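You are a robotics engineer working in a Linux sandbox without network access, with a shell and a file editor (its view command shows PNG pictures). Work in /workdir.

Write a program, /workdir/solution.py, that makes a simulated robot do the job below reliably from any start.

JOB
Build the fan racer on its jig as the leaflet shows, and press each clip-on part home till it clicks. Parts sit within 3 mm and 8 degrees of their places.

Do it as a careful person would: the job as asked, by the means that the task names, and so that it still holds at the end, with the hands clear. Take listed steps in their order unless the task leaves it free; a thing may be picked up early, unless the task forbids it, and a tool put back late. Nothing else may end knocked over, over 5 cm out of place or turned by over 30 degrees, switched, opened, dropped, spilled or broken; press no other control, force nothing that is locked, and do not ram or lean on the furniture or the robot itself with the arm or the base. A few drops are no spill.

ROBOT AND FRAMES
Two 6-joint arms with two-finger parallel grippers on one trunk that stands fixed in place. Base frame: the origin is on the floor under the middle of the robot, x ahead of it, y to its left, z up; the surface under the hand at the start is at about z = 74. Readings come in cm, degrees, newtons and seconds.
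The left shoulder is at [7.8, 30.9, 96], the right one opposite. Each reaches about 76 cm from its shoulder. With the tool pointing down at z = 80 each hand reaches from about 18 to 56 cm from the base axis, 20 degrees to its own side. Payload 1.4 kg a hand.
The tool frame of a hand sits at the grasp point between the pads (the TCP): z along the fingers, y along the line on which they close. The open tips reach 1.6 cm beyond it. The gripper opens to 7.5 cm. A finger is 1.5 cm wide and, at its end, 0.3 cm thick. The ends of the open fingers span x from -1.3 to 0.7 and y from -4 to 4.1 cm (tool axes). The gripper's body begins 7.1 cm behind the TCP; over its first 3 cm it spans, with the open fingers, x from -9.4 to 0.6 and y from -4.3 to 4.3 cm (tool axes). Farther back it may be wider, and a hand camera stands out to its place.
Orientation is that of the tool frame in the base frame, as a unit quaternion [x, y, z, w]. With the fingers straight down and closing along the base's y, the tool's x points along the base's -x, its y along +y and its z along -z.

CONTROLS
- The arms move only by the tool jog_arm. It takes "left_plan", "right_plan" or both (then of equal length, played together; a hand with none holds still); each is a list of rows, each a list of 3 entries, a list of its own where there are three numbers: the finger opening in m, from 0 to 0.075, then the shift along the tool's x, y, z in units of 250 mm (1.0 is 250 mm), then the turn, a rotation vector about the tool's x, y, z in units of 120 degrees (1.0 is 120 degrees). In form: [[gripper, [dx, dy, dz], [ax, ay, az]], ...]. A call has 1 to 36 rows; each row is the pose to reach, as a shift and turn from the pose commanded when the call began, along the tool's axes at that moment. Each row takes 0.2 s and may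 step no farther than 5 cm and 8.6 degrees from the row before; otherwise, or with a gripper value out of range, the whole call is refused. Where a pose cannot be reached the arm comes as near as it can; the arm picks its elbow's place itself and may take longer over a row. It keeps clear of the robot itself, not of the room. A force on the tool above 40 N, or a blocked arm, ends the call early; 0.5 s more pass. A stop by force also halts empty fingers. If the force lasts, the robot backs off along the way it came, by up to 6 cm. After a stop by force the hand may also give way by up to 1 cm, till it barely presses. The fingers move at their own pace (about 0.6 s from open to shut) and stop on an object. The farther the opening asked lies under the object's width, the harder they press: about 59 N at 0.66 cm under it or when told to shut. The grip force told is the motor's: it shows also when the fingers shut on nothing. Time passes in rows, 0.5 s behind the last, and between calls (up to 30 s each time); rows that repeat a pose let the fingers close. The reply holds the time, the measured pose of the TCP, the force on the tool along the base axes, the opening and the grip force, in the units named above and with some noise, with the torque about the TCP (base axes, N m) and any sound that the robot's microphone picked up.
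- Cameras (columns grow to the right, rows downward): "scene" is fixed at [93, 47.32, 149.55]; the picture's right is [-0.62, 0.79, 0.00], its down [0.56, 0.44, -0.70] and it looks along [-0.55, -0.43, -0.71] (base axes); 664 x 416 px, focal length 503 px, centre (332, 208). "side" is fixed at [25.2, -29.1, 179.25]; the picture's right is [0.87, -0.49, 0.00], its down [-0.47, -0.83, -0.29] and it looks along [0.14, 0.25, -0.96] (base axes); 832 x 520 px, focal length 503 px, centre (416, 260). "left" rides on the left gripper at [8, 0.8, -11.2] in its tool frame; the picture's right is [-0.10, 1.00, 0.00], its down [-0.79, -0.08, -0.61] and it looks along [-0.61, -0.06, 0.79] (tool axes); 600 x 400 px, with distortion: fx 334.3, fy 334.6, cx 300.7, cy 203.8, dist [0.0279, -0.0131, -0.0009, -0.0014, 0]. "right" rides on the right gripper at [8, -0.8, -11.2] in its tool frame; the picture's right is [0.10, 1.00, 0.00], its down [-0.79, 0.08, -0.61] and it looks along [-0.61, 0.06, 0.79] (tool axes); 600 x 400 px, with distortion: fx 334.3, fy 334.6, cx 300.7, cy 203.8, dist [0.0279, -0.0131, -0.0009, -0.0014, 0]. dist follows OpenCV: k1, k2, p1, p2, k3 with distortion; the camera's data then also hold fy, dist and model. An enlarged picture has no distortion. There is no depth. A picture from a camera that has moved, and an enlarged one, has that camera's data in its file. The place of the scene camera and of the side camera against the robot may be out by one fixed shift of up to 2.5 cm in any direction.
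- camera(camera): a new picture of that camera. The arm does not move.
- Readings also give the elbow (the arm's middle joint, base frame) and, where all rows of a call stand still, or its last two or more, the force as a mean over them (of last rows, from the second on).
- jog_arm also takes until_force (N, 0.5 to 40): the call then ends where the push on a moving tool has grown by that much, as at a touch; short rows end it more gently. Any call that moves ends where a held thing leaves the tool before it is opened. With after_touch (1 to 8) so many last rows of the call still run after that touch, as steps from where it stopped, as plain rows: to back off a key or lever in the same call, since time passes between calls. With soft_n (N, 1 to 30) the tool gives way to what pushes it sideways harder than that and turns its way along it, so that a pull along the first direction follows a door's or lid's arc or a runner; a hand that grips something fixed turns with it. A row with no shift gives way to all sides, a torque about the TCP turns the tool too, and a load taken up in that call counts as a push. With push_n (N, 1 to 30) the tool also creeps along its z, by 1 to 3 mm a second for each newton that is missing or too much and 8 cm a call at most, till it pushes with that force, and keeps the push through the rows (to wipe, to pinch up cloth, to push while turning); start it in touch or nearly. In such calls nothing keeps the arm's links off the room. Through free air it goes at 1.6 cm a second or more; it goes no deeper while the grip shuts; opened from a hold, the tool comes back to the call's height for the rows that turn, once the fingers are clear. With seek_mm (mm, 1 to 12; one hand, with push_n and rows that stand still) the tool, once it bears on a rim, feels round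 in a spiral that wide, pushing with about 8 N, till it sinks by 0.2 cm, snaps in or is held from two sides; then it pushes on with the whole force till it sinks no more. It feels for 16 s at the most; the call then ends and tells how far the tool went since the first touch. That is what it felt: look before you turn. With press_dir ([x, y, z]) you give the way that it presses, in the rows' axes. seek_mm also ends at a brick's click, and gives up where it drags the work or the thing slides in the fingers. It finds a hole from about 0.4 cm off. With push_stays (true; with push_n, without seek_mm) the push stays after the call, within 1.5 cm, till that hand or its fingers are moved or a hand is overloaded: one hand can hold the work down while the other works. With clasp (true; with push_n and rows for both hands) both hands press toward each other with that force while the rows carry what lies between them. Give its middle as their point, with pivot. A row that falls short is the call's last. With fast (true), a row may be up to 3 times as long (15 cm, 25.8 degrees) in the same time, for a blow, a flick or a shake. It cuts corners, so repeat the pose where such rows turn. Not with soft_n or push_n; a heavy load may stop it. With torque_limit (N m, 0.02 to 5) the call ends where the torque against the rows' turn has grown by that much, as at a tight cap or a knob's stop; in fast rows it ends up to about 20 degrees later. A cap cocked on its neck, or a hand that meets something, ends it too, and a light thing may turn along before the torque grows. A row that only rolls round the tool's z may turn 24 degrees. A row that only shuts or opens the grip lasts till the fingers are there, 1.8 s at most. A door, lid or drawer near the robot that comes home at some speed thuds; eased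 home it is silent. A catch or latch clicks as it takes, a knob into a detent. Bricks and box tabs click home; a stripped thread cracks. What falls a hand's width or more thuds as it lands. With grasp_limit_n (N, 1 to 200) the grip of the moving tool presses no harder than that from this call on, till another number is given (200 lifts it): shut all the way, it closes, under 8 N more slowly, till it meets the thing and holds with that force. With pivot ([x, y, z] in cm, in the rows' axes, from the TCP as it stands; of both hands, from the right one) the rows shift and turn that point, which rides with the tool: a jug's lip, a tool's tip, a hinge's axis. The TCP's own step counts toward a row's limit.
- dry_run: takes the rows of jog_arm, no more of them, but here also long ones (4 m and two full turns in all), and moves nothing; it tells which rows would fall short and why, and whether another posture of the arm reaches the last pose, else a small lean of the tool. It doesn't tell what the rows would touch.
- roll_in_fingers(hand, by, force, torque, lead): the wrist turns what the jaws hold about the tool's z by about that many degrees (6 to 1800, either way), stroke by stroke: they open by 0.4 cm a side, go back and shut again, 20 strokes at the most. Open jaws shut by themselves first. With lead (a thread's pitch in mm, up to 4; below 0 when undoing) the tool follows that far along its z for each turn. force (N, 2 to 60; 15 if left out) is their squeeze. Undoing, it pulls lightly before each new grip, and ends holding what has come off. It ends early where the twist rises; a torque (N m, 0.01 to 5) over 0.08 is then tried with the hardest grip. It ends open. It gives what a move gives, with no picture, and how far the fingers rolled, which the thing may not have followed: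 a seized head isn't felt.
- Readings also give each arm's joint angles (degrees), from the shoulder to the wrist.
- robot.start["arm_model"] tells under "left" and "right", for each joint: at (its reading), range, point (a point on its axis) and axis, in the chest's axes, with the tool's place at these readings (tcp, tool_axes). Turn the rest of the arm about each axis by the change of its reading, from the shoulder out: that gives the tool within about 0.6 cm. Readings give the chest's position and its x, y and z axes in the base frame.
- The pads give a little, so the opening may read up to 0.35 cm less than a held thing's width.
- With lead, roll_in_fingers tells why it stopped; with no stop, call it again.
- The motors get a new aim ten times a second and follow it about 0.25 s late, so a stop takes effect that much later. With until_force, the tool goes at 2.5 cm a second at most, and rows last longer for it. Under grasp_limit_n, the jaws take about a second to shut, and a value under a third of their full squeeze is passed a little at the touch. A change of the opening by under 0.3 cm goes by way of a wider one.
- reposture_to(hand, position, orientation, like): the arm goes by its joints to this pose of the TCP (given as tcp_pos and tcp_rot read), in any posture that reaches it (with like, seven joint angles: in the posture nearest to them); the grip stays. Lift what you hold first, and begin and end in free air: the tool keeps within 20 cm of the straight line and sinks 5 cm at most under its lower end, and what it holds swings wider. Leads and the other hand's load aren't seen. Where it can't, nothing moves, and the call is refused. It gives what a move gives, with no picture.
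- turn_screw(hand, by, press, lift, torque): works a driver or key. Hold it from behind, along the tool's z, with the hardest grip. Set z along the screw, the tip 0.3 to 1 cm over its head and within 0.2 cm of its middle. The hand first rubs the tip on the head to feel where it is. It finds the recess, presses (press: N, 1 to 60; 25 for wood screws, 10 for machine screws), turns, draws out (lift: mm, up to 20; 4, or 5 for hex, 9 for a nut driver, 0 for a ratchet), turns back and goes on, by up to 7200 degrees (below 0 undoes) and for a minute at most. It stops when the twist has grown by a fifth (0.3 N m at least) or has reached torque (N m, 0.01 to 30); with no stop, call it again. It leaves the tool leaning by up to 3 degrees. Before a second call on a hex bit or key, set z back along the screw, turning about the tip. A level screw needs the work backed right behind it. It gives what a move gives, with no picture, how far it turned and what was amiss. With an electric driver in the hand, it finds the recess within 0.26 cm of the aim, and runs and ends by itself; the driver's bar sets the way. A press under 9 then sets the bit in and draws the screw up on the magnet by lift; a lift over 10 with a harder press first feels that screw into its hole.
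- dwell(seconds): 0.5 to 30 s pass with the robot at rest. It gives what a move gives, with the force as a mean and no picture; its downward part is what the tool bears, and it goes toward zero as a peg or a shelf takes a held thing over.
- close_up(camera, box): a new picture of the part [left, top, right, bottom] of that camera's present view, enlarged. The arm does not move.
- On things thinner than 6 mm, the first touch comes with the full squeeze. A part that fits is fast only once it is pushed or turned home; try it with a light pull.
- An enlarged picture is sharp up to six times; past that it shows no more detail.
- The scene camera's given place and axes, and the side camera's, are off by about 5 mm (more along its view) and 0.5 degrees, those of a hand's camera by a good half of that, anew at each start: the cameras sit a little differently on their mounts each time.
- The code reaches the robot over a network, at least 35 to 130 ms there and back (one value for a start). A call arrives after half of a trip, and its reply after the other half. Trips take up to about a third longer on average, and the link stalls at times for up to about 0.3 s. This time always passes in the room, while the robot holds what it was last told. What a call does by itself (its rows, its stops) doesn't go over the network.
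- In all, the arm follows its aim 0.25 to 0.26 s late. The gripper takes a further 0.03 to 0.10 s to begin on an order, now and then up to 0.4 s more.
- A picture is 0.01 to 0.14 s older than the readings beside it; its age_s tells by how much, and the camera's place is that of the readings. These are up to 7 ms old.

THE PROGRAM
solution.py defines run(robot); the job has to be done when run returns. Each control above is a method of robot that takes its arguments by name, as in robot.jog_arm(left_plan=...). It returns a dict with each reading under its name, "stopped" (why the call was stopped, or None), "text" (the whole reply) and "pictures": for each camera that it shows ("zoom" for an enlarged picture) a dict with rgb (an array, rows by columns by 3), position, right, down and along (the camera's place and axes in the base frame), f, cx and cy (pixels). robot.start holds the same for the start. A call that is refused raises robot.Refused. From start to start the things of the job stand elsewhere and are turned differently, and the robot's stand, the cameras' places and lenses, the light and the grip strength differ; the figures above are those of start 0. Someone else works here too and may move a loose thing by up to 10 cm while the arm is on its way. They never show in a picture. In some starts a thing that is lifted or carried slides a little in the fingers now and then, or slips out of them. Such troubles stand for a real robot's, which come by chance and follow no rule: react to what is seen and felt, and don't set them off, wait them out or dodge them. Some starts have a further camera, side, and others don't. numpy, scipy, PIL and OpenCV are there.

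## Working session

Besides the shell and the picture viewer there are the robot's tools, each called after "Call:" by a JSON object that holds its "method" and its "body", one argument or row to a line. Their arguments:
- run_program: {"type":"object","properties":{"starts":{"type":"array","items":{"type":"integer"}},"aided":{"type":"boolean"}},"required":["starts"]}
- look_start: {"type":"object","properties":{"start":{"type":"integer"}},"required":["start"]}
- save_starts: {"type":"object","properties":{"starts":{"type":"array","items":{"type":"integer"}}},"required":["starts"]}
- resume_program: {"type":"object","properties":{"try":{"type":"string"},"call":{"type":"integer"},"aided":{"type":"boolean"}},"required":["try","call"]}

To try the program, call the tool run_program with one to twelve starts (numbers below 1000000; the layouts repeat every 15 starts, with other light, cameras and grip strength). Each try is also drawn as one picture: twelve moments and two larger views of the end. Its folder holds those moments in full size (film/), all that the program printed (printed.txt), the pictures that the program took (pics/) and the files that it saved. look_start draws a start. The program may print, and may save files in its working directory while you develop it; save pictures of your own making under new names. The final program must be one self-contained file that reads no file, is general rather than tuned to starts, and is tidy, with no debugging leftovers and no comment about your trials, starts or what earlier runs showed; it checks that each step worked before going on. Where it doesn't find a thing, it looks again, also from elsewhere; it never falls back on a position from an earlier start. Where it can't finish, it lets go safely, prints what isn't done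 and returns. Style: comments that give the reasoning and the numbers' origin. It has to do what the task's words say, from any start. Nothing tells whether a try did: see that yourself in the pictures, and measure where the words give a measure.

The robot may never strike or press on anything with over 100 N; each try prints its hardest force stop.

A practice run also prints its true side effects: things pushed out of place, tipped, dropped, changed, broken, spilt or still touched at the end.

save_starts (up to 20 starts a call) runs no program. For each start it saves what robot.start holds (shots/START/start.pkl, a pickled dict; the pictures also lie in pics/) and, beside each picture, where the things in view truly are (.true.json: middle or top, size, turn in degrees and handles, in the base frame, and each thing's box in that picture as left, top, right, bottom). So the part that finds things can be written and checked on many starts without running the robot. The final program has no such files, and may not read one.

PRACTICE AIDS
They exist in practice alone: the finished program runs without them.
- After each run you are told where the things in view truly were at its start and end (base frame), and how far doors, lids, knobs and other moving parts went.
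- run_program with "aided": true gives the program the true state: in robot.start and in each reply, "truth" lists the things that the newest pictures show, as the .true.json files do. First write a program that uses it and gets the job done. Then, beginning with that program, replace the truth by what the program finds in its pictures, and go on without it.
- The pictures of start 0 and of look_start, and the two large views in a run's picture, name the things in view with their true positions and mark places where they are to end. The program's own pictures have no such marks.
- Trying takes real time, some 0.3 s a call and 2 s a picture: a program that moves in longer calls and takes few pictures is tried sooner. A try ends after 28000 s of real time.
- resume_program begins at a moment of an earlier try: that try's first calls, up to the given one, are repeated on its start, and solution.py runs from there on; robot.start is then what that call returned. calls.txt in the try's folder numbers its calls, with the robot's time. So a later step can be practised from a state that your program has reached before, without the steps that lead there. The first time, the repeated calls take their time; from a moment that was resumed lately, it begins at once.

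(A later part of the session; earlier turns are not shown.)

```bash
cd /workdir; cat src/g_bench.py
```

```text
# ---------------------------------------------------------------------------------------------
# The bench: what is where, and how the hands look and move about on it.
# ---------------------------------------------------------------------------------------------
class Trouble(Exception):
    """A step didn't work; the part has to be looked for again."""


class Part(Thing):
    """A part of the kit. It is sure once it has been inspected closely, till something touches it."""

    def __init__(self, kind, T):
        super().__init__(SHAPES[kind], T, 0)
        self.kind, self.sure, self.step, self.clipped = kind, False, None, False

    @property
    def centre(self):
        return apply(self.node.T, self.shape.middle)


def spread_of(degrees, cm, axes=np.eye(3)):
    both = np.kron(np.eye(2), axes)
    return both @ np.diag(np.r_[rad(np.ones(3) * degrees), np.ones(3) * cm] ** 2) @ both.T


def tool_axes(heading, tilt, roll=0):
    """The tool pointing down, leant outward by tilt along a heading, and rolled."""
    return turn(EZ, heading) @ turn(EY, 180 - tilt) @ turn(EZ, roll)


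def hand_model(opening):
    """What the hand hides from its own camera."""
    return Shape(fingers_model(opening, HIDDEN, 0.1) + [box((-9.4, 0.7), (-4.8, 4.8), (-11, -6.9), HIDDEN, trust=0)])


def sight_lines():
    """Frames whose z looks down in many directions, each rolled in many ways."""
    directions = [(0, 0)] + list(product(range(0, 360, 30), (15, 30, 42, 54)))
    return np.array([tool_axes(heading, slant, roll) for heading, slant in directions for roll in range(0, 360, 20)])


SIGHT_LINES = sight_lines()
PAST_THE_TIPS = unit([0, -0.15, 1])     # a ray of a hand's camera that passes just beyond the fingertips


class Listener:
    """Stands in for the robot and counts the clips that hold: one snaps as it takes and pops as it lets go."""

    def __init__(self, robot):
        self.robot, self.start, self.refused = robot, robot.start, robot.Refused
        self.snaps = self.clicks = 0

    def __getattr__(self, control):
        def call(**arguments):
            reply = getattr(self.robot, control)(**arguments)
            for line in reply["text"].splitlines():
                if line.startswith("heard"):
                    self.snaps += line.count("snap")
                    self.clicks += line.count("snap") - line.count("pop")
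                    LOG(f" <{line[7:]} {control} t={reply.get('time')}>", end="")  #D
            return reply
        return call


class Bench:
    """The robot, and what it knows of the things on the table."""

    def __init__(self, robot):
        self.robot = Listener(robot)
        self.arms = [Arm(self.robot, side) for side in SIDES]
        self.rng, self.tints = np.random.default_rng(0), dict.fromkeys(SIDES, np.zeros(3))
        self.parts, self.lost, self.shunned, self.mapped = [], [], [], (None, None)
        self.arm = self.held = self.hold = self.leaflet = None

    def lay_out(self, mat):
        """Besides the table there are the beam that bears the arms, and the walls of the room beside it."""
        self.mat, self.car = mat, mat @ CHASSIS_ON_MAT
        self.chassis = Thing(CHASSIS_SHAPE, self.car)
        self.fixed = [Thing(MAT_SHAPE, mat, lines=MAT_LINES), self.chassis]
        self.room = [([box((0, 14), (-42, 42), (0, 91), ROOM)], np.eye(4)),
                     ([box((-70, 70), (s * 62, s * 90), (-70, 70), ROOM) for s in BOTH], mat)]

    @property
    def things(self):
        return self.fixed + self.parts

    def space(self, *without, unknown=()):
        """The heights of all that isn't held. Unknown are places where a part as tall as the guard might stand."""
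        solids = [(t.shape, t.node.T) for t in self.things if t not in (*without, self.held)] + self.room
        # The leaflet stands somewhere behind the mat; till it has been seen, all of that side is left alone.
        leaflets = [self.leaflet] if self.leaflet is not None else [self.mat @ shift(19, y, -1.2) for y in (-12, 20)]
        solids += [(LEAFLET_SHAPE, T) for T in leaflets]
        if len(unknown):
            (x0, y0, _), (x1, y1, _) = unknown.min(0), unknown.max(0)
            solids.append(([box((x0 - 2, x1 + 2), (y0 - 2, y1 + 2), (TABLE_Z, MAT_Z + 8.5), ROOM)], np.eye(4)))
        key = np.round([T @ np.r_[shape[0].middle, 1] + T[0] for shape, T in solids], 2).tolist()
        if key != self.mapped[0]:
            self.mapped = key, Space(solids)
        return self.mapped[1]

    # ---- moving

    def check(self, reply):
        if reply["stopped"]:
            raise Trouble(f"the arm was stopped: {reply['stopped']}")

    def way_to(self, arm, goal, space):
        """The true angles on a swing to a pose, drawn up and in as far as it takes to pass 2 cm clear of everything."""
        start, end = arm.angles, arm.flex.angles(goal)
        load = apply(arm.eye @ self.hold, self.held.shape.hull) if self.held and arm is self.arm else np.zeros((0, 3))
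        ramp, best = np.linspace(0, 1, 40)[:, None], None
        for up, fold in ((0, 0), (4, 3), (8, 4), (8, 12), (14, 8), (14, 20), (22, 15), (22, 30), (32, 30), (32, 50)):
            raised = [np.clip(a + (0, -up, fold, (up - fold) / 2, 0, 0), np.minimum(LOWEST, a), np.maximum(HIGHEST, a)) for a in (start, end)]
            corners = [start, *raised, end]
            way = np.vstack([a + (b - a) * ramp[::step] for a, b, step in zip(corners, corners[1:], (3, 1, 3))])
            tools = arm.flex.tool(way)
            carried = load @ tools[:, :3, :3].swapaxes(1, 2) + tools[:, None, :3, 3]
            points = np.concatenate([*gripper_points(tools, np.full(len(tools), max(arm.opening, arm.width)), 0), carried], 1)
            steps = np.array([apart(a, b) for a, b in zip(tools, tools[1:])])
            rows = np.r_[0, np.cumsum((steps / (4.2, 7.4)).max(1) + 1e-9)]
            wide, near = space.clearance(points, 6), space.clearance(points, 4)
            wanted = np.minimum(np.minimum(wide[0] + rows, wide[-1] + rows[-1] - rows), 1.0)
            wrists = tools[:, :3, 3] - tools[:, :3, :3] @ WRIST_TO_TCP - shoulder_of(arm.side)
            short = max((wanted - wide).max(), 3 * (min(near[0], near[-1], 0.5) - near).max(), 17 - norm(wrists[:, :2], axis=1).min())
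            if best is None or short < best[0]:
                best = short, way, rows
            if short < 0.2:
                break
        short, way, rows = best
        if short > 1.5: self.log(f"   (way short by {short:.1f})")  #D
        marks = np.r_[np.linspace(0, max(rows[-1] - 0.4, 0), int(rows[-1]) + 2)[1:], rows[-1]]
        return np.array([np.interp(marks, rows, joint) for joint in way.T]).T

    def swing(self, arm, goal, space):
        for _ in range(2):
            self.check(arm.follow(self.way_to(arm, goal, space), rest=1))
            if not arm.astray:
                return
            self.log("   (astray)", arm.joints, inverse(arm.side, arm.aim))  #D
            arm.regain_aim()
        raise Trouble(f"the {arm.side} arm doesn't get where it is sent")

    def park(self, arm, space):
        side = SIDES[arm.side]
        goal = moved(tool_axes(30 * side, 10), (29, 44 * side, 101))
        if norm(arm.tool[:3, 3] - goal[:3, 3]) > 8:
            self.swing(arm, goal, space)

    def travel(self, arm, goal, space=None):
        """Brings one arm to a pose; the other makes way first."""
        space = space or self.space()
        for other in self.arms:
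            if other is not arm:
                self.park(other, space)
        self.arm = arm
        self.swing(arm, goal, space)

    # ---- looking

    def picture(self, camera, view=None, point=None, radius=0):
        """A camera's whole picture, or the part of a view of it that lies within radius of a point."""
        height, width = self.robot.start["pictures"][camera]["rgb"].shape[:2]
        size = np.array([width, height])
        middle, half = size / 2, size / 2
        if view is not None:
            half = half * np.clip(radius * view.f / norm(point - view.eye.T[:3, 3]) / half[1], 1 / 6, 1)
            middle = np.clip(view.pixels(point), half, size - half)
        return self.robot.close_up(camera=camera, box=[int(v) for v in np.r_[middle - half, middle + half]])["pictures"]["zoom"]

    def closer(self, view, point, radius):
        return View(self.picture(self.arm.side, view, point, radius), view.eye, view.tint, view.hand)

    def expect(self, view):
        """Places the hand's camera, and the part that is held, where the arm's readings put them."""
        arm = self.arm
        view.slopes = arm.flex.slopes(arm.joints, arm.slack, arm.eye[:3, 3])
        view.eye = Node(arm.tool @ arm.eye, spread=view.slopes @ arm.flex.spread @ view.slopes.T)
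        if self.held:
            self.held.node = Node(view.eye.T @ self.hold)
        view.tint = mat_tint(view, self.things)

    def hand_view(self):
        """A picture of the hand's camera, with the camera placed by the mat and the chassis in it. Where
        those aren't made out, it isn't locked and stays where the readings put it."""
        arm = self.arm
        picture = self.picture(arm.side)
        arm.note_pose(camera_pose(picture) @ inv(arm.eye_read))
        arm.flex.unsettle(0.04)
        view, spread = View(picture, None, self.tints[arm.side], (hand_model(arm.width), inv(arm.eye))), arm.flex.spread.copy()
        for again in range(3):
            self.expect(view)
            at_point = arm.flex.slopes(arm.joints, arm.slack, 6 * EZ)[3:]
            doubt = np.sqrt(np.trace(at_point @ arm.flex.spread @ at_point.T))
            if doubt > 0.7 or again:
                align_roughly(view, self.things, self.rng)
                view.tint = mat_tint(view, self.things)
            fit = Fit([view], self.things, (1.2, 0.7, 0.4, 0.2) if doubt > 0.3 or again else (0.5, 0.25))
            # A fit that has gone astray finds under a tenth of the edges. One that is a square of the mat off misses the chassis.
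            (lines, line_count, _), (edges, edge_count, _) = fit.support(printed=True), fit.support(self.chassis)
            view.locked = (edges > 0.25 and edge_count > 30) or (lines > 0.2 and line_count > 15 and doubt < 2 and (edges > 0.1 or edge_count < 60))
            if view.locked:
                self.tints[arm.side] = view.tint
                return view
            arm.flex.unsettle(0.3)
        self.log(f"   (unlocked {lines:.2f}/{line_count} {edges:.2f}/{edge_count} doubt {doubt:.1f})", self.shots + 1)  #D
        arm.flex.spread = spread
        self.expect(view)
        return view

    def look(self):
        """A view from where the hand is, which also tells the arm more about itself."""
        view = self.hand_view()
        fit = None  #D
        if view.locked:
            fit = Fit([view], self.things, (0.12,))
            self.arm.flex.learn(view.slopes, view.eye)
        self.watch(fit, [view])  #D
        view.eye = Node(view.eye.T)
        return view

    def measure(self, part, belief):
        """Measures a lying part anew, from a belief (a node), and returns the share of its edges that were found."""
        view = self.hand_view()
        part.node = belief
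        views, weight, part.weight = [view, self.closer(view, part.centre, part.shape.radius + 0.8)], part.weight, 1.0
        fit = Fit(views, self.things, (0.4, 0.2, 0.1, 0.06))
        self.watch(fit, views)  #D
        self.arm.flex.learn(view.slopes, view.eye)
        part.node, part.weight = Node(part.node.T), weight
        return fit.support(part)[0]

    def calibrate(self, arm, space):
        """Looks at the chassis from two postures, and finds the open fingers in the picture, which tells how
        the camera sits on its mount."""
        side, locks = SIDES[arm.side], 0
        for ahead, aside, tilt, roll in ((-8, 8, 12, 0), (-10, 8, 28, 25), (-12, 3, 20, -20), (-9, 12, 10, 40), (-13, 6, 30, 0)):
            self.travel(arm, moved(tool_axes(-10 * side, tilt, roll * side), self.car[:3, 3] + (ahead, aside * side, 13)), space)
            view = self.look()
            locks += view.locked
            if locks < 2 or not view.locked:
                continue
            view.hand = None
            fingers = Thing(fingers_model(arm.width, BLACK), Node(view.eye.T @ inv(arm.eye), 0.25, 0.3))
            fit = Fit([view], self.things + [fingers], (0.6, 0.35, 0.2, 0.1, 0.06), spacing=4)
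            self.log("cal", arm.side, round(fit.support(fingers)[0], 2), arm.flex.values[33:36], arm.flex.values[:6])  #D
            if fit.support(fingers)[0] > 0.3:
                before, arm.eye = arm.eye, inv(fingers.node.T) @ view.eye.T
                arm.flex.values[36:] = gap(arm.flex.mounts()[1] @ before @ inv(arm.eye), np.eye(4))
                return
        if locks < 2:
            raise Trouble(f"the {arm.side} camera doesn't make out the chassis")

    # ---- finding the parts

    def lookouts(self, arm, space, eyes):
        """The tool poses that put a camera's ray past the fingertips along the z of some frames, and their costs."""
        tools = eyes @ pose(aligning(PAST_THE_TIPS, EZ)) @ inv(arm.eye)
        widths = np.full(len(tools), WIDEST)
        costs = stance_costs(arm, space, tools, widths, 0, 0 * EZ)[0]
        costs[space.clearance(gripper_points(tools, widths, 0)[0], 6) < 0] = np.inf
        return tools, costs

    def look_at(self, point, radius, earlier):
        """Views a point from close by and aslant, from a side that the earlier views don't show."""
        space, ways, options = self.space(), -SIGHT_LINES[:, :3, 2], []
        dislike = 8 * np.abs(ways[:, 2] - (0.68 if earlier else 0.8))
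        dislike += 5 * (space.clearance(point + ways[:, None] * (radius + np.arange(0.5, 12, 0.5))[:, None], 3) < 0)
        for view in earlier:
            dislike += 12 * np.maximum(ways @ unit(view.eye.T[:3, 3] - point) - 0.65, 0)
        for arm, distance in product(self.arms, (19, 23, 28, 34)):
            tools, costs = self.lookouts(arm, space, shift(*point) @ SIGHT_LINES @ shift(0, 0, -distance))
            costs += dislike + distance / 4 + norm(arm.flex.angles(tools) - arm.angles, axis=1) / 80 + (arm is not self.arm)
            options.append((costs.min(), arm, tools[costs.argmin()]))
        cost, arm, tool = min(options, key=lambda option: option[0])
        if not np.isfinite(cost):
            raise Trouble("neither camera gets a sight of it")
        arm.opening = WIDEST
        self.travel(arm, tool, space)
        return self.look()

    def tour(self, space, places):
        """A few pairs of an arm and a tool pose from which the cameras see some places about twice each."""
        options, sights, prices = [], [], []
        for arm in self.arms:
            eyes = self.rng.choice(SIGHT_LINES, 4000)
            eyes[:, :3, 3] = self.rng.choice(places, 4000) - eyes[:, :3, 2] * self.rng.uniform(24, 34, (4000, 1))
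            tools, costs = self.lookouts(arm, space, eyes)
            tools, costs = tools[costs < 5], costs[costs < 5]
            view = View(self.robot.start["pictures"][arm.side], Node(arm.eye))
            grid = view.grid(10).swapaxes(0, 1)
            free = cast(arm.eye[:3, 3], view.rays(grid.reshape(-1, 2)), [(hand_model(0), np.eye(4))])[1] < 0
            free = cv2.erode(np.pad(free.reshape(grid.shape[:2]), 1).astype(np.uint8), np.ones((5, 5)))
            pixels = view.pixels((places - tools[:, None, :3, 3]) @ tools[:, :3, :3])
            cells = np.clip(pixels / 10 + 1, 0, np.array(free.shape) - 1).astype(int)
            rays = (tools @ arm.eye)[:, None, :3, 3] - places
            sharp = np.minimum(30 / norm(rays, axis=-1), 1) ** 2 * (unit(rays)[..., 2] > 0.55)
            options += [(arm, tool) for tool in tools]
            sights.append(free[cells[..., 0], cells[..., 1]] * sharp)
            prices.append(costs)
        sights, prices, need, chosen = np.vstack(sights), np.concatenate(prices), np.ones(len(places)), []
        while options and len(chosen) < 18 and np.mean(need > 0.2) > 0.02:
            best = (sights @ need / (1 + prices / 8)).argmax()
            chosen.append(options[best])
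            need, prices[best] = need * (1 - 0.75 * sights[best]), np.inf
        return sorted(chosen, key=lambda option: (option[0].side, -abs(option[1][1, 3])))

    def places(self, point, reach, ground):
        """A grid of the places within reach of a point, a centimetre over the ground. Nothing lies
        beyond the table's near edge, and the arms reach nothing that is far behind the mat."""
        low, high = apply(self.mat, [(-19.5, -58, 0), (28, 58, 0)])
        xs, ys, _ = (np.arange(max(c - reach, a), min(c + reach, b), 0.5) for c, a, b in zip(np.clip(point, low, high), low, high))
        grid = level_grid(xs, ys, 0.0)
        grid[..., 2] = np.maximum(ground.height(grid), TABLE_Z) + 1
        return grid

    def ground(self):
        """What a loose part may lie on."""
        return Space([(t.shape, t.node.T) for t in self.fixed + [part for part in self.parts if part.step is not None]])

    def missing(self):
        kinds = [kind for kind, _ in STEPS]
        for part in self.parts:
            kinds.remove(part.kind)
        return kinds

    def forget(self, part):
        self.log("   LOST", part.kind, apply(inv(self.mat), part.centre))  #D
        self.parts.remove(part)
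        self.lost.append(part.centre)

    def clues(self, views, but=None):
        """The clues in some views for what isn't known. Loose parts that they show to be gone are forgotten."""
        clues = [Clues(view, self.fixed) for view in views]
        for part in [part for part in self.parts if part is not but and part.step is None and is_gone(clues, part)]:
            self.forget(part)
        known = [part for part in self.parts if part is not but] + ([] if self.leaflet is None else [Thing(LEAFLET_SHAPE, self.leaflet)])
        for clue, thing in product(clues, known):
            clue.cover(thing)
        return clues

    def survey(self, point, reach):
        """Looks over the table within reach of a point for the parts that are missing."""
        ground, views = self.ground(), []
        places = self.places(point, reach, ground)
        likely = places[::6, ::6].reshape(-1, 3)
        likely = likely[(np.abs(apply(inv(self.mat), likely)[:, :2]) < (21, 46)).all(1) | (reach < 30)]
        space = self.space(unknown=likely)
        for arm, tool in self.tour(space, likely):
            arm.opening = 0.0       # shut fingers hide less
            self.travel(arm, tool, space)
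            views.append(self.look())
        clues = self.clues(views)
        if self.leaflet is None and reach > 30:
            self.leaflet = find_leaflet(clues, self.mat)
            clues = self.clues(views)
        found = identify(clues, places, self.missing(), ground, self.rng, self.shunned) if clues else []
        self.log(f"survey {reach}: {len(views)} views", "" if reach > 30 else [(k, (inv(self.mat) @ T)[:2, 3].round().tolist()) for k, T in found], end=" ")  #D
        self.parts += [Part(kind, T) for kind, T in found]
        self.log("missing", self.missing())  #D

    def inspect(self, part):
        """Finds out just how a part lies, from as many sides as it takes; it is forgotten if it isn't there."""
        views, close, verdict, ground = [], [], None, self.ground()
        centre, radius = part.centre, part.shape.radius
        for count in range(1, 7):
            views.append(self.look_at(centre, radius, views))
            close.append(self.closer(views[-1], centre, radius + 1.5))
            self.watch(None, close[-1:], 1)  #D
            if count < 2:
                continue
            clues = self.clues(views, but=part)
            searches = [Search(part.kind, clues, patch, ground, self.rng)
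                        for patch in patches(clues, self.places(centre, 4 + radius / 2, ground), KINDS[part.kind].paint)]
            search = max(searches, key=lambda s: s.merit, default=None)
            if search is None or search.share < 0.08:
                break
            verdict = Verdict(search, close, [Thing(t.shape, t.node.T, 0) for t in self.things if t is not part])
            found = apply(verdict.T if verdict.support > 0.2 else search.poses[0], part.shape.middle)
            # A close-up that was aimed beside the part shows too little of it.
            centred, centre = norm(found - centre) < 2 or count > 2, found
            if verdict.support > 0.28 and verdict.margin > 0.04 and centred or count > 3 and verdict.support < 0.2:
                break
        self.log(f" inspect {part.kind} {count} views", verdict and f"sup {verdict.support:.2f} margin {verdict.margin:.2f} at {apply(inv(self.mat), centre).round(1)} tilt {deg(np.arccos(min(verdict.T[2, 2], 1))):.0f}", self.shots)  #D
        if verdict is None or verdict.support < 0.2:
            self.shunned += [(part.kind, centre)] * (verdict is not None)
            self.forget(part)
            raise Trouble(f"the {part.kind} isn't where it was thought to be")
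        part.node, part.sure = Node(verdict.T), True
```

```bash
cd /workdir; cat src/e_plan.py
```

```text
# ---------------------------------------------------------------------------------------------
# Planning: where there is room for the gripper, and how a part gets from where it lies to its seat.
# ---------------------------------------------------------------------------------------------
def finger_points():
    """Points on the fingers' edges and outer faces at an opening of 0, and whether each lies on an outer face."""
    points = []
    for depth in (0, 0.25, 0.5, 0.8, 1.1, 1.4, 1.8, 2.2, 2.7, 3.2, 3.8, 4.4, 5.1, 5.8, 6.6):
        back, inner, outer = (np.interp(depth, TIP - FINGER[:, 0], FINGER[:, k]) for k in (1, 2, 3))
        points += [(x, inner, TIP - depth, 0) for x in np.linspace(back, 0.6, 2 if depth else 4)]
        points += [(x, outer, TIP - depth, 1) for x in np.linspace(back, 0.6, 3 if depth else 4)]
    points = np.vstack([np.array(points) * (1, s, 1, 1) for s in BOTH])
    return points[:, :3], points[:, 3]


def bulk_points():
    """Points on the gripper's body, the wrist behind it, and the camera with its rod."""
    body = [(x, y, z) for x, y, z in product(np.linspace(-9.4, 0.7, 7), np.linspace(-4.8, 4.8, 7), (-6.9, -9, -11))
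            if z > -7 or x in (-9.4, 0.7) or abs(y) > 4.7]
    wrist = [(4.5 * np.cos(a) - WRIST_TO_TCP[0], 4.5 * np.sin(a), z) for a in np.arange(10) * np.pi / 5 for z in (-14, -17, -21)]
    camera = [(8.3 + x, y, z - 11.5) for x, z in ((1.5, 0), (0, 1.5), (-1.5, 0), (0, -1.5)) for y in (-1.8, 0, 1.8)]
    return np.array(body + wrist + camera + [(x, 0, -11) for x in (2, 3.5, 5)])


FINGER_POINTS, OUTER = finger_points()
BULK_POINTS = bulk_points()


class Space:
    """A map of the heights of some things, kept once for each of some margins around them."""
    CELL, XS, YS = 0.1, np.arange(5, 90, 0.1), np.arange(-66, 66, 0.1)
    MARGINS = np.array([0, 0.1, 0.2, 0.3, 0.5, 0.9, 2.0])

    def __init__(self, solids):
        layers = np.zeros((len(self.MARGINS), len(self.XS), len(self.YS)), np.float32)
        for shape, T in solids:
            np.maximum(layers[0], skyline(shape, T, self.XS, self.YS), out=layers[0])
        for k, more in enumerate(np.diff(self.MARGINS)):
            size = 2 * round(more / self.CELL) + 1
            layers[k + 1] = cv2.dilate(layers[k], cv2.getStructuringElement(cv2.MORPH_ELLIPSE, (size, size))) + np.float32(0.6 * more)
        self.top, self.layers = layers[0], layers.reshape(len(layers), -1)

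    def cells(self, points):
        rows, columns = (np.clip((points[..., k] - line[0]) / self.CELL + 0.5, 0, len(line) - 1).astype(np.int32)
                         for k, line in enumerate((self.XS, self.YS)))
        return rows * len(self.YS) + columns

    def height(self, points, layer=0):
        return self.layers[layer][self.cells(points)]

    def clearance(self, points, layer):
        """How high the lowest of each set of points is over that layer."""
        return (points[..., 2] - self.height(points, layer)).min(-1)

    def level(self, points, layers):
        """How many of these layers each set of points is above."""
        cells, left, count = self.cells(points), np.arange(len(points)), np.zeros(len(points), int)
        for layer in layers:
            left = left[(points[left, :, 2] > self.layers[layer][cells[left]]).all(-1)]
            count[left] += 1
        return count


def gripper_points(tools, widths, spare):
    """The points of the fingers, from where they hold to spare outside that, and of the bulk, at some tool poses."""
    tools = tools.astype(np.float32)
    fingers = np.tile(FINGER_POINTS.astype(np.float32), (len(tools), 1, 1))
    fingers[..., 1] += np.sign(FINGER_POINTS[:, 1]) * (np.reshape(widths, (-1, 1)) / 2 + spare * OUTER)
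    return [p @ tools[:, :3, :3].swapaxes(1, 2) + tools[:, None, :3, 3] for p in (fingers, BULK_POINTS.astype(np.float32))]


def stance_costs(arm, space, tools, widths, spare, away):
    """What speaks against each of some tool poses (inf where it can't be taken), and the margin that
    the fingers have there. The tool must also be able to stand off by away (in the world's axes)."""
    costs, room = np.full(len(tools), np.inf), np.zeros(len(tools))
    chosen = np.flatnonzero(tools[:, 2, 2] < 0)
    off = tools[chosen].copy()
    off[:, :3, 3] += np.broadcast_to(away, (len(tools), 3))[chosen]
    joints, joints_off = arm.flex.angles(tools[chosen]), arm.flex.angles(off)
    joints, joints_off = (j - arm.flex.values[:6] for j in (joints, joints_off))
    left = np.minimum(leeway(joints), leeway(joints_off) + 2)
    wrist = tools[chosen, :3, 3] - tools[chosen, :3, :3] @ WRIST_TO_TCP - shoulder_of(arm.side)
    fine = (left > 2) & (norm(wrist[:, :2], axis=1) > 18) & (wrist[:, 1] * SIDES[arm.side] > -48)     # clear of itself and the other arm
    chosen, left = chosen[fine], left[fine]
    # A leaning tool gives its camera a grazing view, and the pose may yet have to be corrected by some degrees.
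    costs[chosen] = 1.5 * np.exp(-(left - 2) / 5) + 3 * (1 + tools[chosen, 2, 2]) + 4 * np.maximum(-tools[chosen, 2, 0] - 0.5, 0)
    for some in np.array_split(chosen, len(chosen) // 2000 + 1):
        fingers, bulk = gripper_points(tools[some], widths[some], spare)
        level = space.level(fingers, range(5))
        costs[some] += np.array([np.inf, 7, 3.5, 1.5, 0.5, 0])[level] + np.array([np.inf, 4, 1, 0])[space.level(bulk, (4, 5, 6))]
        room[some] = space.MARGINS[level - 1]
    return costs, room


def pinch_grasps(pieces, frame, low, high, slack=0.035):
    """All grasps on the two faces of a part that lie at the heights low and high in some frame: for each
    the tool's pose in the part's frame, the middle of the pads' touch, the width, its weakness and its family."""
    cell, corners = 0.1, apply(frame, pieces.hull)
    us, vs = (np.arange(c.min() - 2.45, c.max() + 2.5, cell) for c in corners.T[:2])
    top, bottom = skyline(pieces, frame, us, vs), -skyline(pieces, np.diag([1, 1, -1, 1]) @ frame, us, vs)
    faces = ((np.abs(top - high) < slack) & (np.abs(bottom - low) < slack)).astype(np.float32)
    blocked = ((top > high + 0.07) | (bottom < low - 0.07)).astype(np.float32)
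    grid = np.stack(np.meshgrid(us, vs, indexing="ij"), -1)
    offsets = np.stack(np.mgrid[-70:71, -70:71], -1) * cell
    total = lambda image, mask: cv2.filter2D(image, -1, mask.astype(np.float32), borderType=cv2.BORDER_CONSTANT)
    found = []
    for angle, flip in product(rad(np.arange(0, 360, 6)), BOTH):
        z = np.array([np.cos(angle), np.sin(angle), 0])
        R = np.array([np.cross(flip * EZ, z), flip * EZ, z]).T
        x, depth = offsets @ R[:2, 0], -offsets @ z[:2]
        outline = lambda grown: (depth > -grown) & (x < 0.6 + grown) & (x > -0.58 - 0.9 * depth - 1.3 * grown)
        pad = (outline(-0.15) & (x > -0.9) & (depth < 2.6))[42:-42, 42:-42]
        count = total(faces, pad)
        good = (count > 3.5) & (total(blocked, outline(0.15)) + total(faces, outline(0) & (depth > 3.2)) < 0.5)
        for step in range(2, 9):
            rows, columns = (step * k for k in np.nonzero(good[::step, ::step]))
            if len(rows) <= 70:
                break
        count = count[rows, columns]
        u, v, squares = (total(faces * np.float32(g), pad)[rows, columns] / count for g in (grid[..., 0], grid[..., 1], (grid ** 2).sum(-1)))
        # A wide patch of touch keeps the part from turning between the pads, and a large one forgives a miss.
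        weakness = 0.6 / np.sqrt(np.maximum(squares - u * u - v * v, 0.004)) + 0.4 / (cell * np.sqrt(count))
        for tip, middle, weak in zip(grid[rows, columns], zip(u, v), weakness):
            tool = pose(R, np.r_[tip, (low + high) / 2] - TIP * z)
            if ((corners - tool[:3, 3]) @ z).min() > -6:        # nothing reaches the gripper's body
                found.append((inv(frame) @ tool, apply(inv(frame), (*middle, (low + high) / 2)), high - low, weak, angle + 7 * flip + 20 * high))
    return found


def propeller_grasps():
    """The propeller has no two faces to pinch. It is held at three points of its rim: one finger on a blade's
    tip, the other across the two other blades, for which the fingers lean till their slanting edges lie nearly flat."""
    found = []
    for way, tilt in product(BOTH, (36, 40, 44)):
        frame = turn(EZ, 8 - 2 * way)       # its x runs from the one finger to the other
        z = np.array([0, way * np.sin(rad(tilt)), -np.cos(rad(tilt))])
        x = np.array([0, way * np.cos(rad(tilt)), np.sin(rad(tilt))])
        rise = 4.2 * np.tan(rad(48 - tilt))
        heel = min(-0.1, (0.5 if way > 0 else -0.1) - rise)
        corner = np.array([-0.6, 1.98 * way, heel])
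        tool = pose(np.array([x, np.cross(z, x), z]).T, corner + 0.58 * x - TIP * z)
        found.append((frame @ tool, np.array([0, 0, 0.5]), 5.5, 2.0, 100 * way + tilt))
    return found


class Grasps:
    """The grasps of one kind of part, as arrays."""

    def __init__(self, kind):
        found = [grasp for pinch in KINDS[kind].pinches for grasp in pinch_grasps(FELT_SHAPES[kind], *pinch)] or propeller_grasps()
        self.tool, self.touch, self.width, self.weakness, family = (np.array(column) for column in zip(*found))
        self.family = np.unique(family, return_inverse=True)[1]

    def best(self, costs, count):
        """The cheapest few grasps of each family, i.e. of each way to come at a pair of faces."""
        order = np.lexsort((costs, self.family))
        rank = np.arange(len(order)) - np.searchsorted(self.family[order], self.family[order])
        return order[(rank < count) & np.isfinite(costs[order])]


grasps_of = lru_cache(Grasps)


def resting(shape, down):
    """The direction in a shape that ends up pointing down when it is let go with this one down."""
    planes = ConvexHull(shape.hull).equations
    weights = shape.skin[2].sum(0)
    depths = -planes @ np.r_[weights @ shape.skin[0] / weights.sum(), 1]
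    for _ in range(12):     # it tips onto the facet that is under its middle, again and again
        down = planes[(planes[:, :3] @ down / depths).argmax(), :3]
    return down


def stances(arm, space, poses, alike, tools, widths, spare, away=None):
    """For each pose of a part and each grasp: the cost, the number of the part's best look-alike, and the
    fingers' margin. The tool stands off by away, or else 4 cm back."""
    world = (poses[:, None, None] @ alike[:, None] @ tools).reshape(-1, 4, 4)
    size = len(poses), len(alike), len(tools)
    costs, room = (a.reshape(size) for a in stance_costs(arm, space, world, np.broadcast_to(widths, size).ravel(), spare,
                                                         4 * world[:, :3, :3] @ BACK if away is None else away))
    best = costs.argmin(1)[:, None]
    return np.take_along_axis(costs, best, 1)[:, 0], best[:, 0], np.take_along_axis(room, best, 1)[:, 0]


class Route:
    """The ways of one part to its seat. Where no grasp suits both the place where it lies and the seat,
    it is set down on the mat in between, turned or righted, and taken anew by either hand.
    With some points to keep from, it is only to be put aside."""
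    DETOUR, TAKING_SPARE, PUTTING_SPARE = 4.0, 0.3, 0.15

    def __init__(self, arms, space, mat, part, seat, keep_from=()):
        self.arms, self.space, self.mat, self.part, self.seat, self.keep_from = arms, space, mat, part, seat, keep_from
        self.kind, self.grasps = KINDS[part.kind], grasps_of(part.kind)
        g = self.grasps
        self.taking = {arm: self.takes(arm, part.node.T[None], g.tool, g.width)[0][0] + g.weakness for arm in arms}
        self.seating = {arm: self.seats(arm, g.tool, g.width, g.touch)[0][0] + g.weakness for arm in arms}
        self.few = np.unique(np.concatenate([g.best(c, 1) for c in (g.weakness, *self.taking.values(), *self.seating.values())]))

    def takes(self, arm, poses, tools, widths):
        return stances(arm, self.space, poses, self.kind.alike, tools, widths, self.TAKING_SPARE)

    def puts(self, arm, poses, tools, widths):
        return stances(arm, self.space, poses, self.kind.alike, tools, widths, self.PUTTING_SPARE, 3 * EZ)

    def seats(self, arm, tools, widths, touches):
        """A part that is held off its middle tends to tip as it is pressed, and one that is held high is aimed badly."""
        costs, spin, room = stances(arm, self.space, moved(self.seat, self.kind.drop * EZ)[None], self.kind.spins, tools, widths,
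                                    self.PUTTING_SPARE, 3 * self.seat[:3, 2])
        return costs + norm(touches[:, :2], axis=1) * (0.6 if self.kind.clips else 0.2) + 0.15 * np.abs(touches[:, 2]), spin, room

    def spots(self, count):
        """Some well spread places on the mat with room around them, as near as may be to both arms."""
        space, size = self.space, norm(self.part.shape.hull[:, :2], axis=1).max()
        free = cv2.distanceTransform((np.abs(space.top - MAT_Z) < 0.1).astype(np.uint8), cv2.DIST_L2, 5).ravel() * space.CELL
        places = apply(self.mat, [(x, y, 0) for x in np.arange(-13, 14) for y in np.arange(-34, 35)])
        room = free[space.cells(places)] - size
        merit = np.where(room > 0.8, np.minimum(room, 3.5) - 0.1 * np.abs(places[:, 0] - 40) - 0.05 * np.abs(places[:, 1]), -np.inf)
        for point in self.keep_from:
            merit[norm(places - point, axis=1) < 13] = -np.inf
        found = []
        while len(found) < count and np.isfinite(merit.max()):
            found.append(places[merit.argmax()])
            merit[norm(places - found[-1], axis=1) < 7] = -np.inf
        return found

    def postures(self):
        """The ways for the part to lie in between, each with the ways to be let go so that it falls that way.
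        One regrasp turns it by a quarter at most, so from its back it goes by way of a side."""
        shape, down = self.part.shape, -self.part.node.T[2, :3]
        if down[2] < -0.7:
            return [(np.eye(4), [np.eye(4)])]
        downs = [-EZ]
        for start in [down] + [s * axis for axis in (EX, EY) for s in BOTH if down[2] > 0.5]:
            if all(np.max(self.kind.alike[:, :3, :3] @ resting(shape, start) @ other) < 0.9 for other in downs):
                downs.append(resting(shape, start))
        found = []
        for side in downs:
            lying = pose(aligning(side, -EZ))
            leans = [turn(axis, 13 * s) @ lying for axis in (EX, EY) for s in BOTH
                     if resting(shape, -(turn(axis, 16 * s) @ lying)[2, :3]) @ side > 0.98]
            found.append((lying, [lying] + leans * bool(side @ down < 0.7)))
        return found

    @cached_property
    def rests(self):
        """Poses to let the part go in, the cost of going on from each, and that of going by one with each of the few grasps."""
        hull, g, postures = self.part.shape.hull, self.grasps, self.postures()
        stand = lambda T: shift(0, 0, -apply(T, hull)[:, 2].min()) @ T
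        lying, let_go, falls_to, risks = [], [], [], []
        for spot, (posture, leans) in product(self.spots(6 if len(postures) < 3 else 3), postures):
            for yaw in turns(EZ, 12)[:max(12 // ((posture @ self.kind.alike @ inv(posture))[:, 2, 2] > 0.99).sum(), 1)]:
                let_go += [shift(*spot) @ yaw @ stand(lean) for lean in leans]
                falls_to += [len(lying)] * len(leans)
                risks += [self.DETOUR] + [self.DETOUR + 2] * (len(leans) - 1)
                lying.append(shift(*spot) @ yaw @ stand(posture))
        lying, let_go = np.reshape(lying, (-1, 4, 4)), np.reshape(let_go, (-1, 4, 4))
        few = g.tool[self.few], g.width[self.few]
        taking = {arm: self.takes(arm, lying, *few)[0] + g.weakness[self.few] for arm in self.arms}
        putting = {arm: self.puts(arm, let_go, *few)[0] for arm in self.arms}
        via = dict.fromkeys(self.arms, np.inf)
        for _ in range(len(postures) + 1):
            values = np.min([(taking[arm] + np.minimum(self.seating[arm][self.few], via[arm])).min(1) for arm in self.arms], 0)
            values = np.minimum(values, 60)[falls_to] + risks       # a dead end is still a place to put it
            via = {arm: (putting[arm] + values[:, None]).min(0, initial=np.inf) for arm in self.arms}
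        return let_go, values, via

    @cached_property
    def start(self):
        """The best way to take the part up: the cost of the whole way, the arm and the grasp's number."""
        totals = {arm: self.taking[arm] + (np.inf if len(self.keep_from) else self.seating[arm]) for arm in self.arms}
        least = sum(min(c.min() for c in costs.values()) for costs in (self.taking, self.seating))
        if np.isfinite([c.min() for c in self.taking.values()]).any() and not min(c.min() for c in totals.values()) < least + self.DETOUR + 2:
            for arm, total in totals.items():
                total[self.few] = np.minimum(total[self.few], self.taking[arm][self.few] + self.rests[2][arm])
        arm = min(totals, key=lambda a: totals[a].min())
        return totals[arm].min(), arm, totals[arm].argmin()

    def goal(self, arm, tool, number, to_seat=True):
        """Where to bring the part when a grasp has the tool at this pose in it: its pose there, and whether
        that is the seat. None if there is no place for it."""
        g = self.grasps
        cost, spin, _ = (a.item() for a in self.seats(arm, tool[None], g.width[number], g.touch[[number]]))
        cost = cost + g.weakness[number] if to_seat and not len(self.keep_from) else np.inf
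        if not cost < min(c.min() for c in self.seating.values()) + self.DETOUR + 3:
            let_go, values, _ = self.rests
            costs, alike, _ = (a[:, 0] for a in self.puts(arm, let_go, tool[None], g.width[number]))
            if (costs + values).min(initial=np.inf) + 1 < cost:
                best = (costs + values).argmin()
                return let_go[best] @ self.kind.alike[alike[best]], False
        return (self.seat @ self.kind.spins[spin], True) if np.isfinite(cost) else None
```

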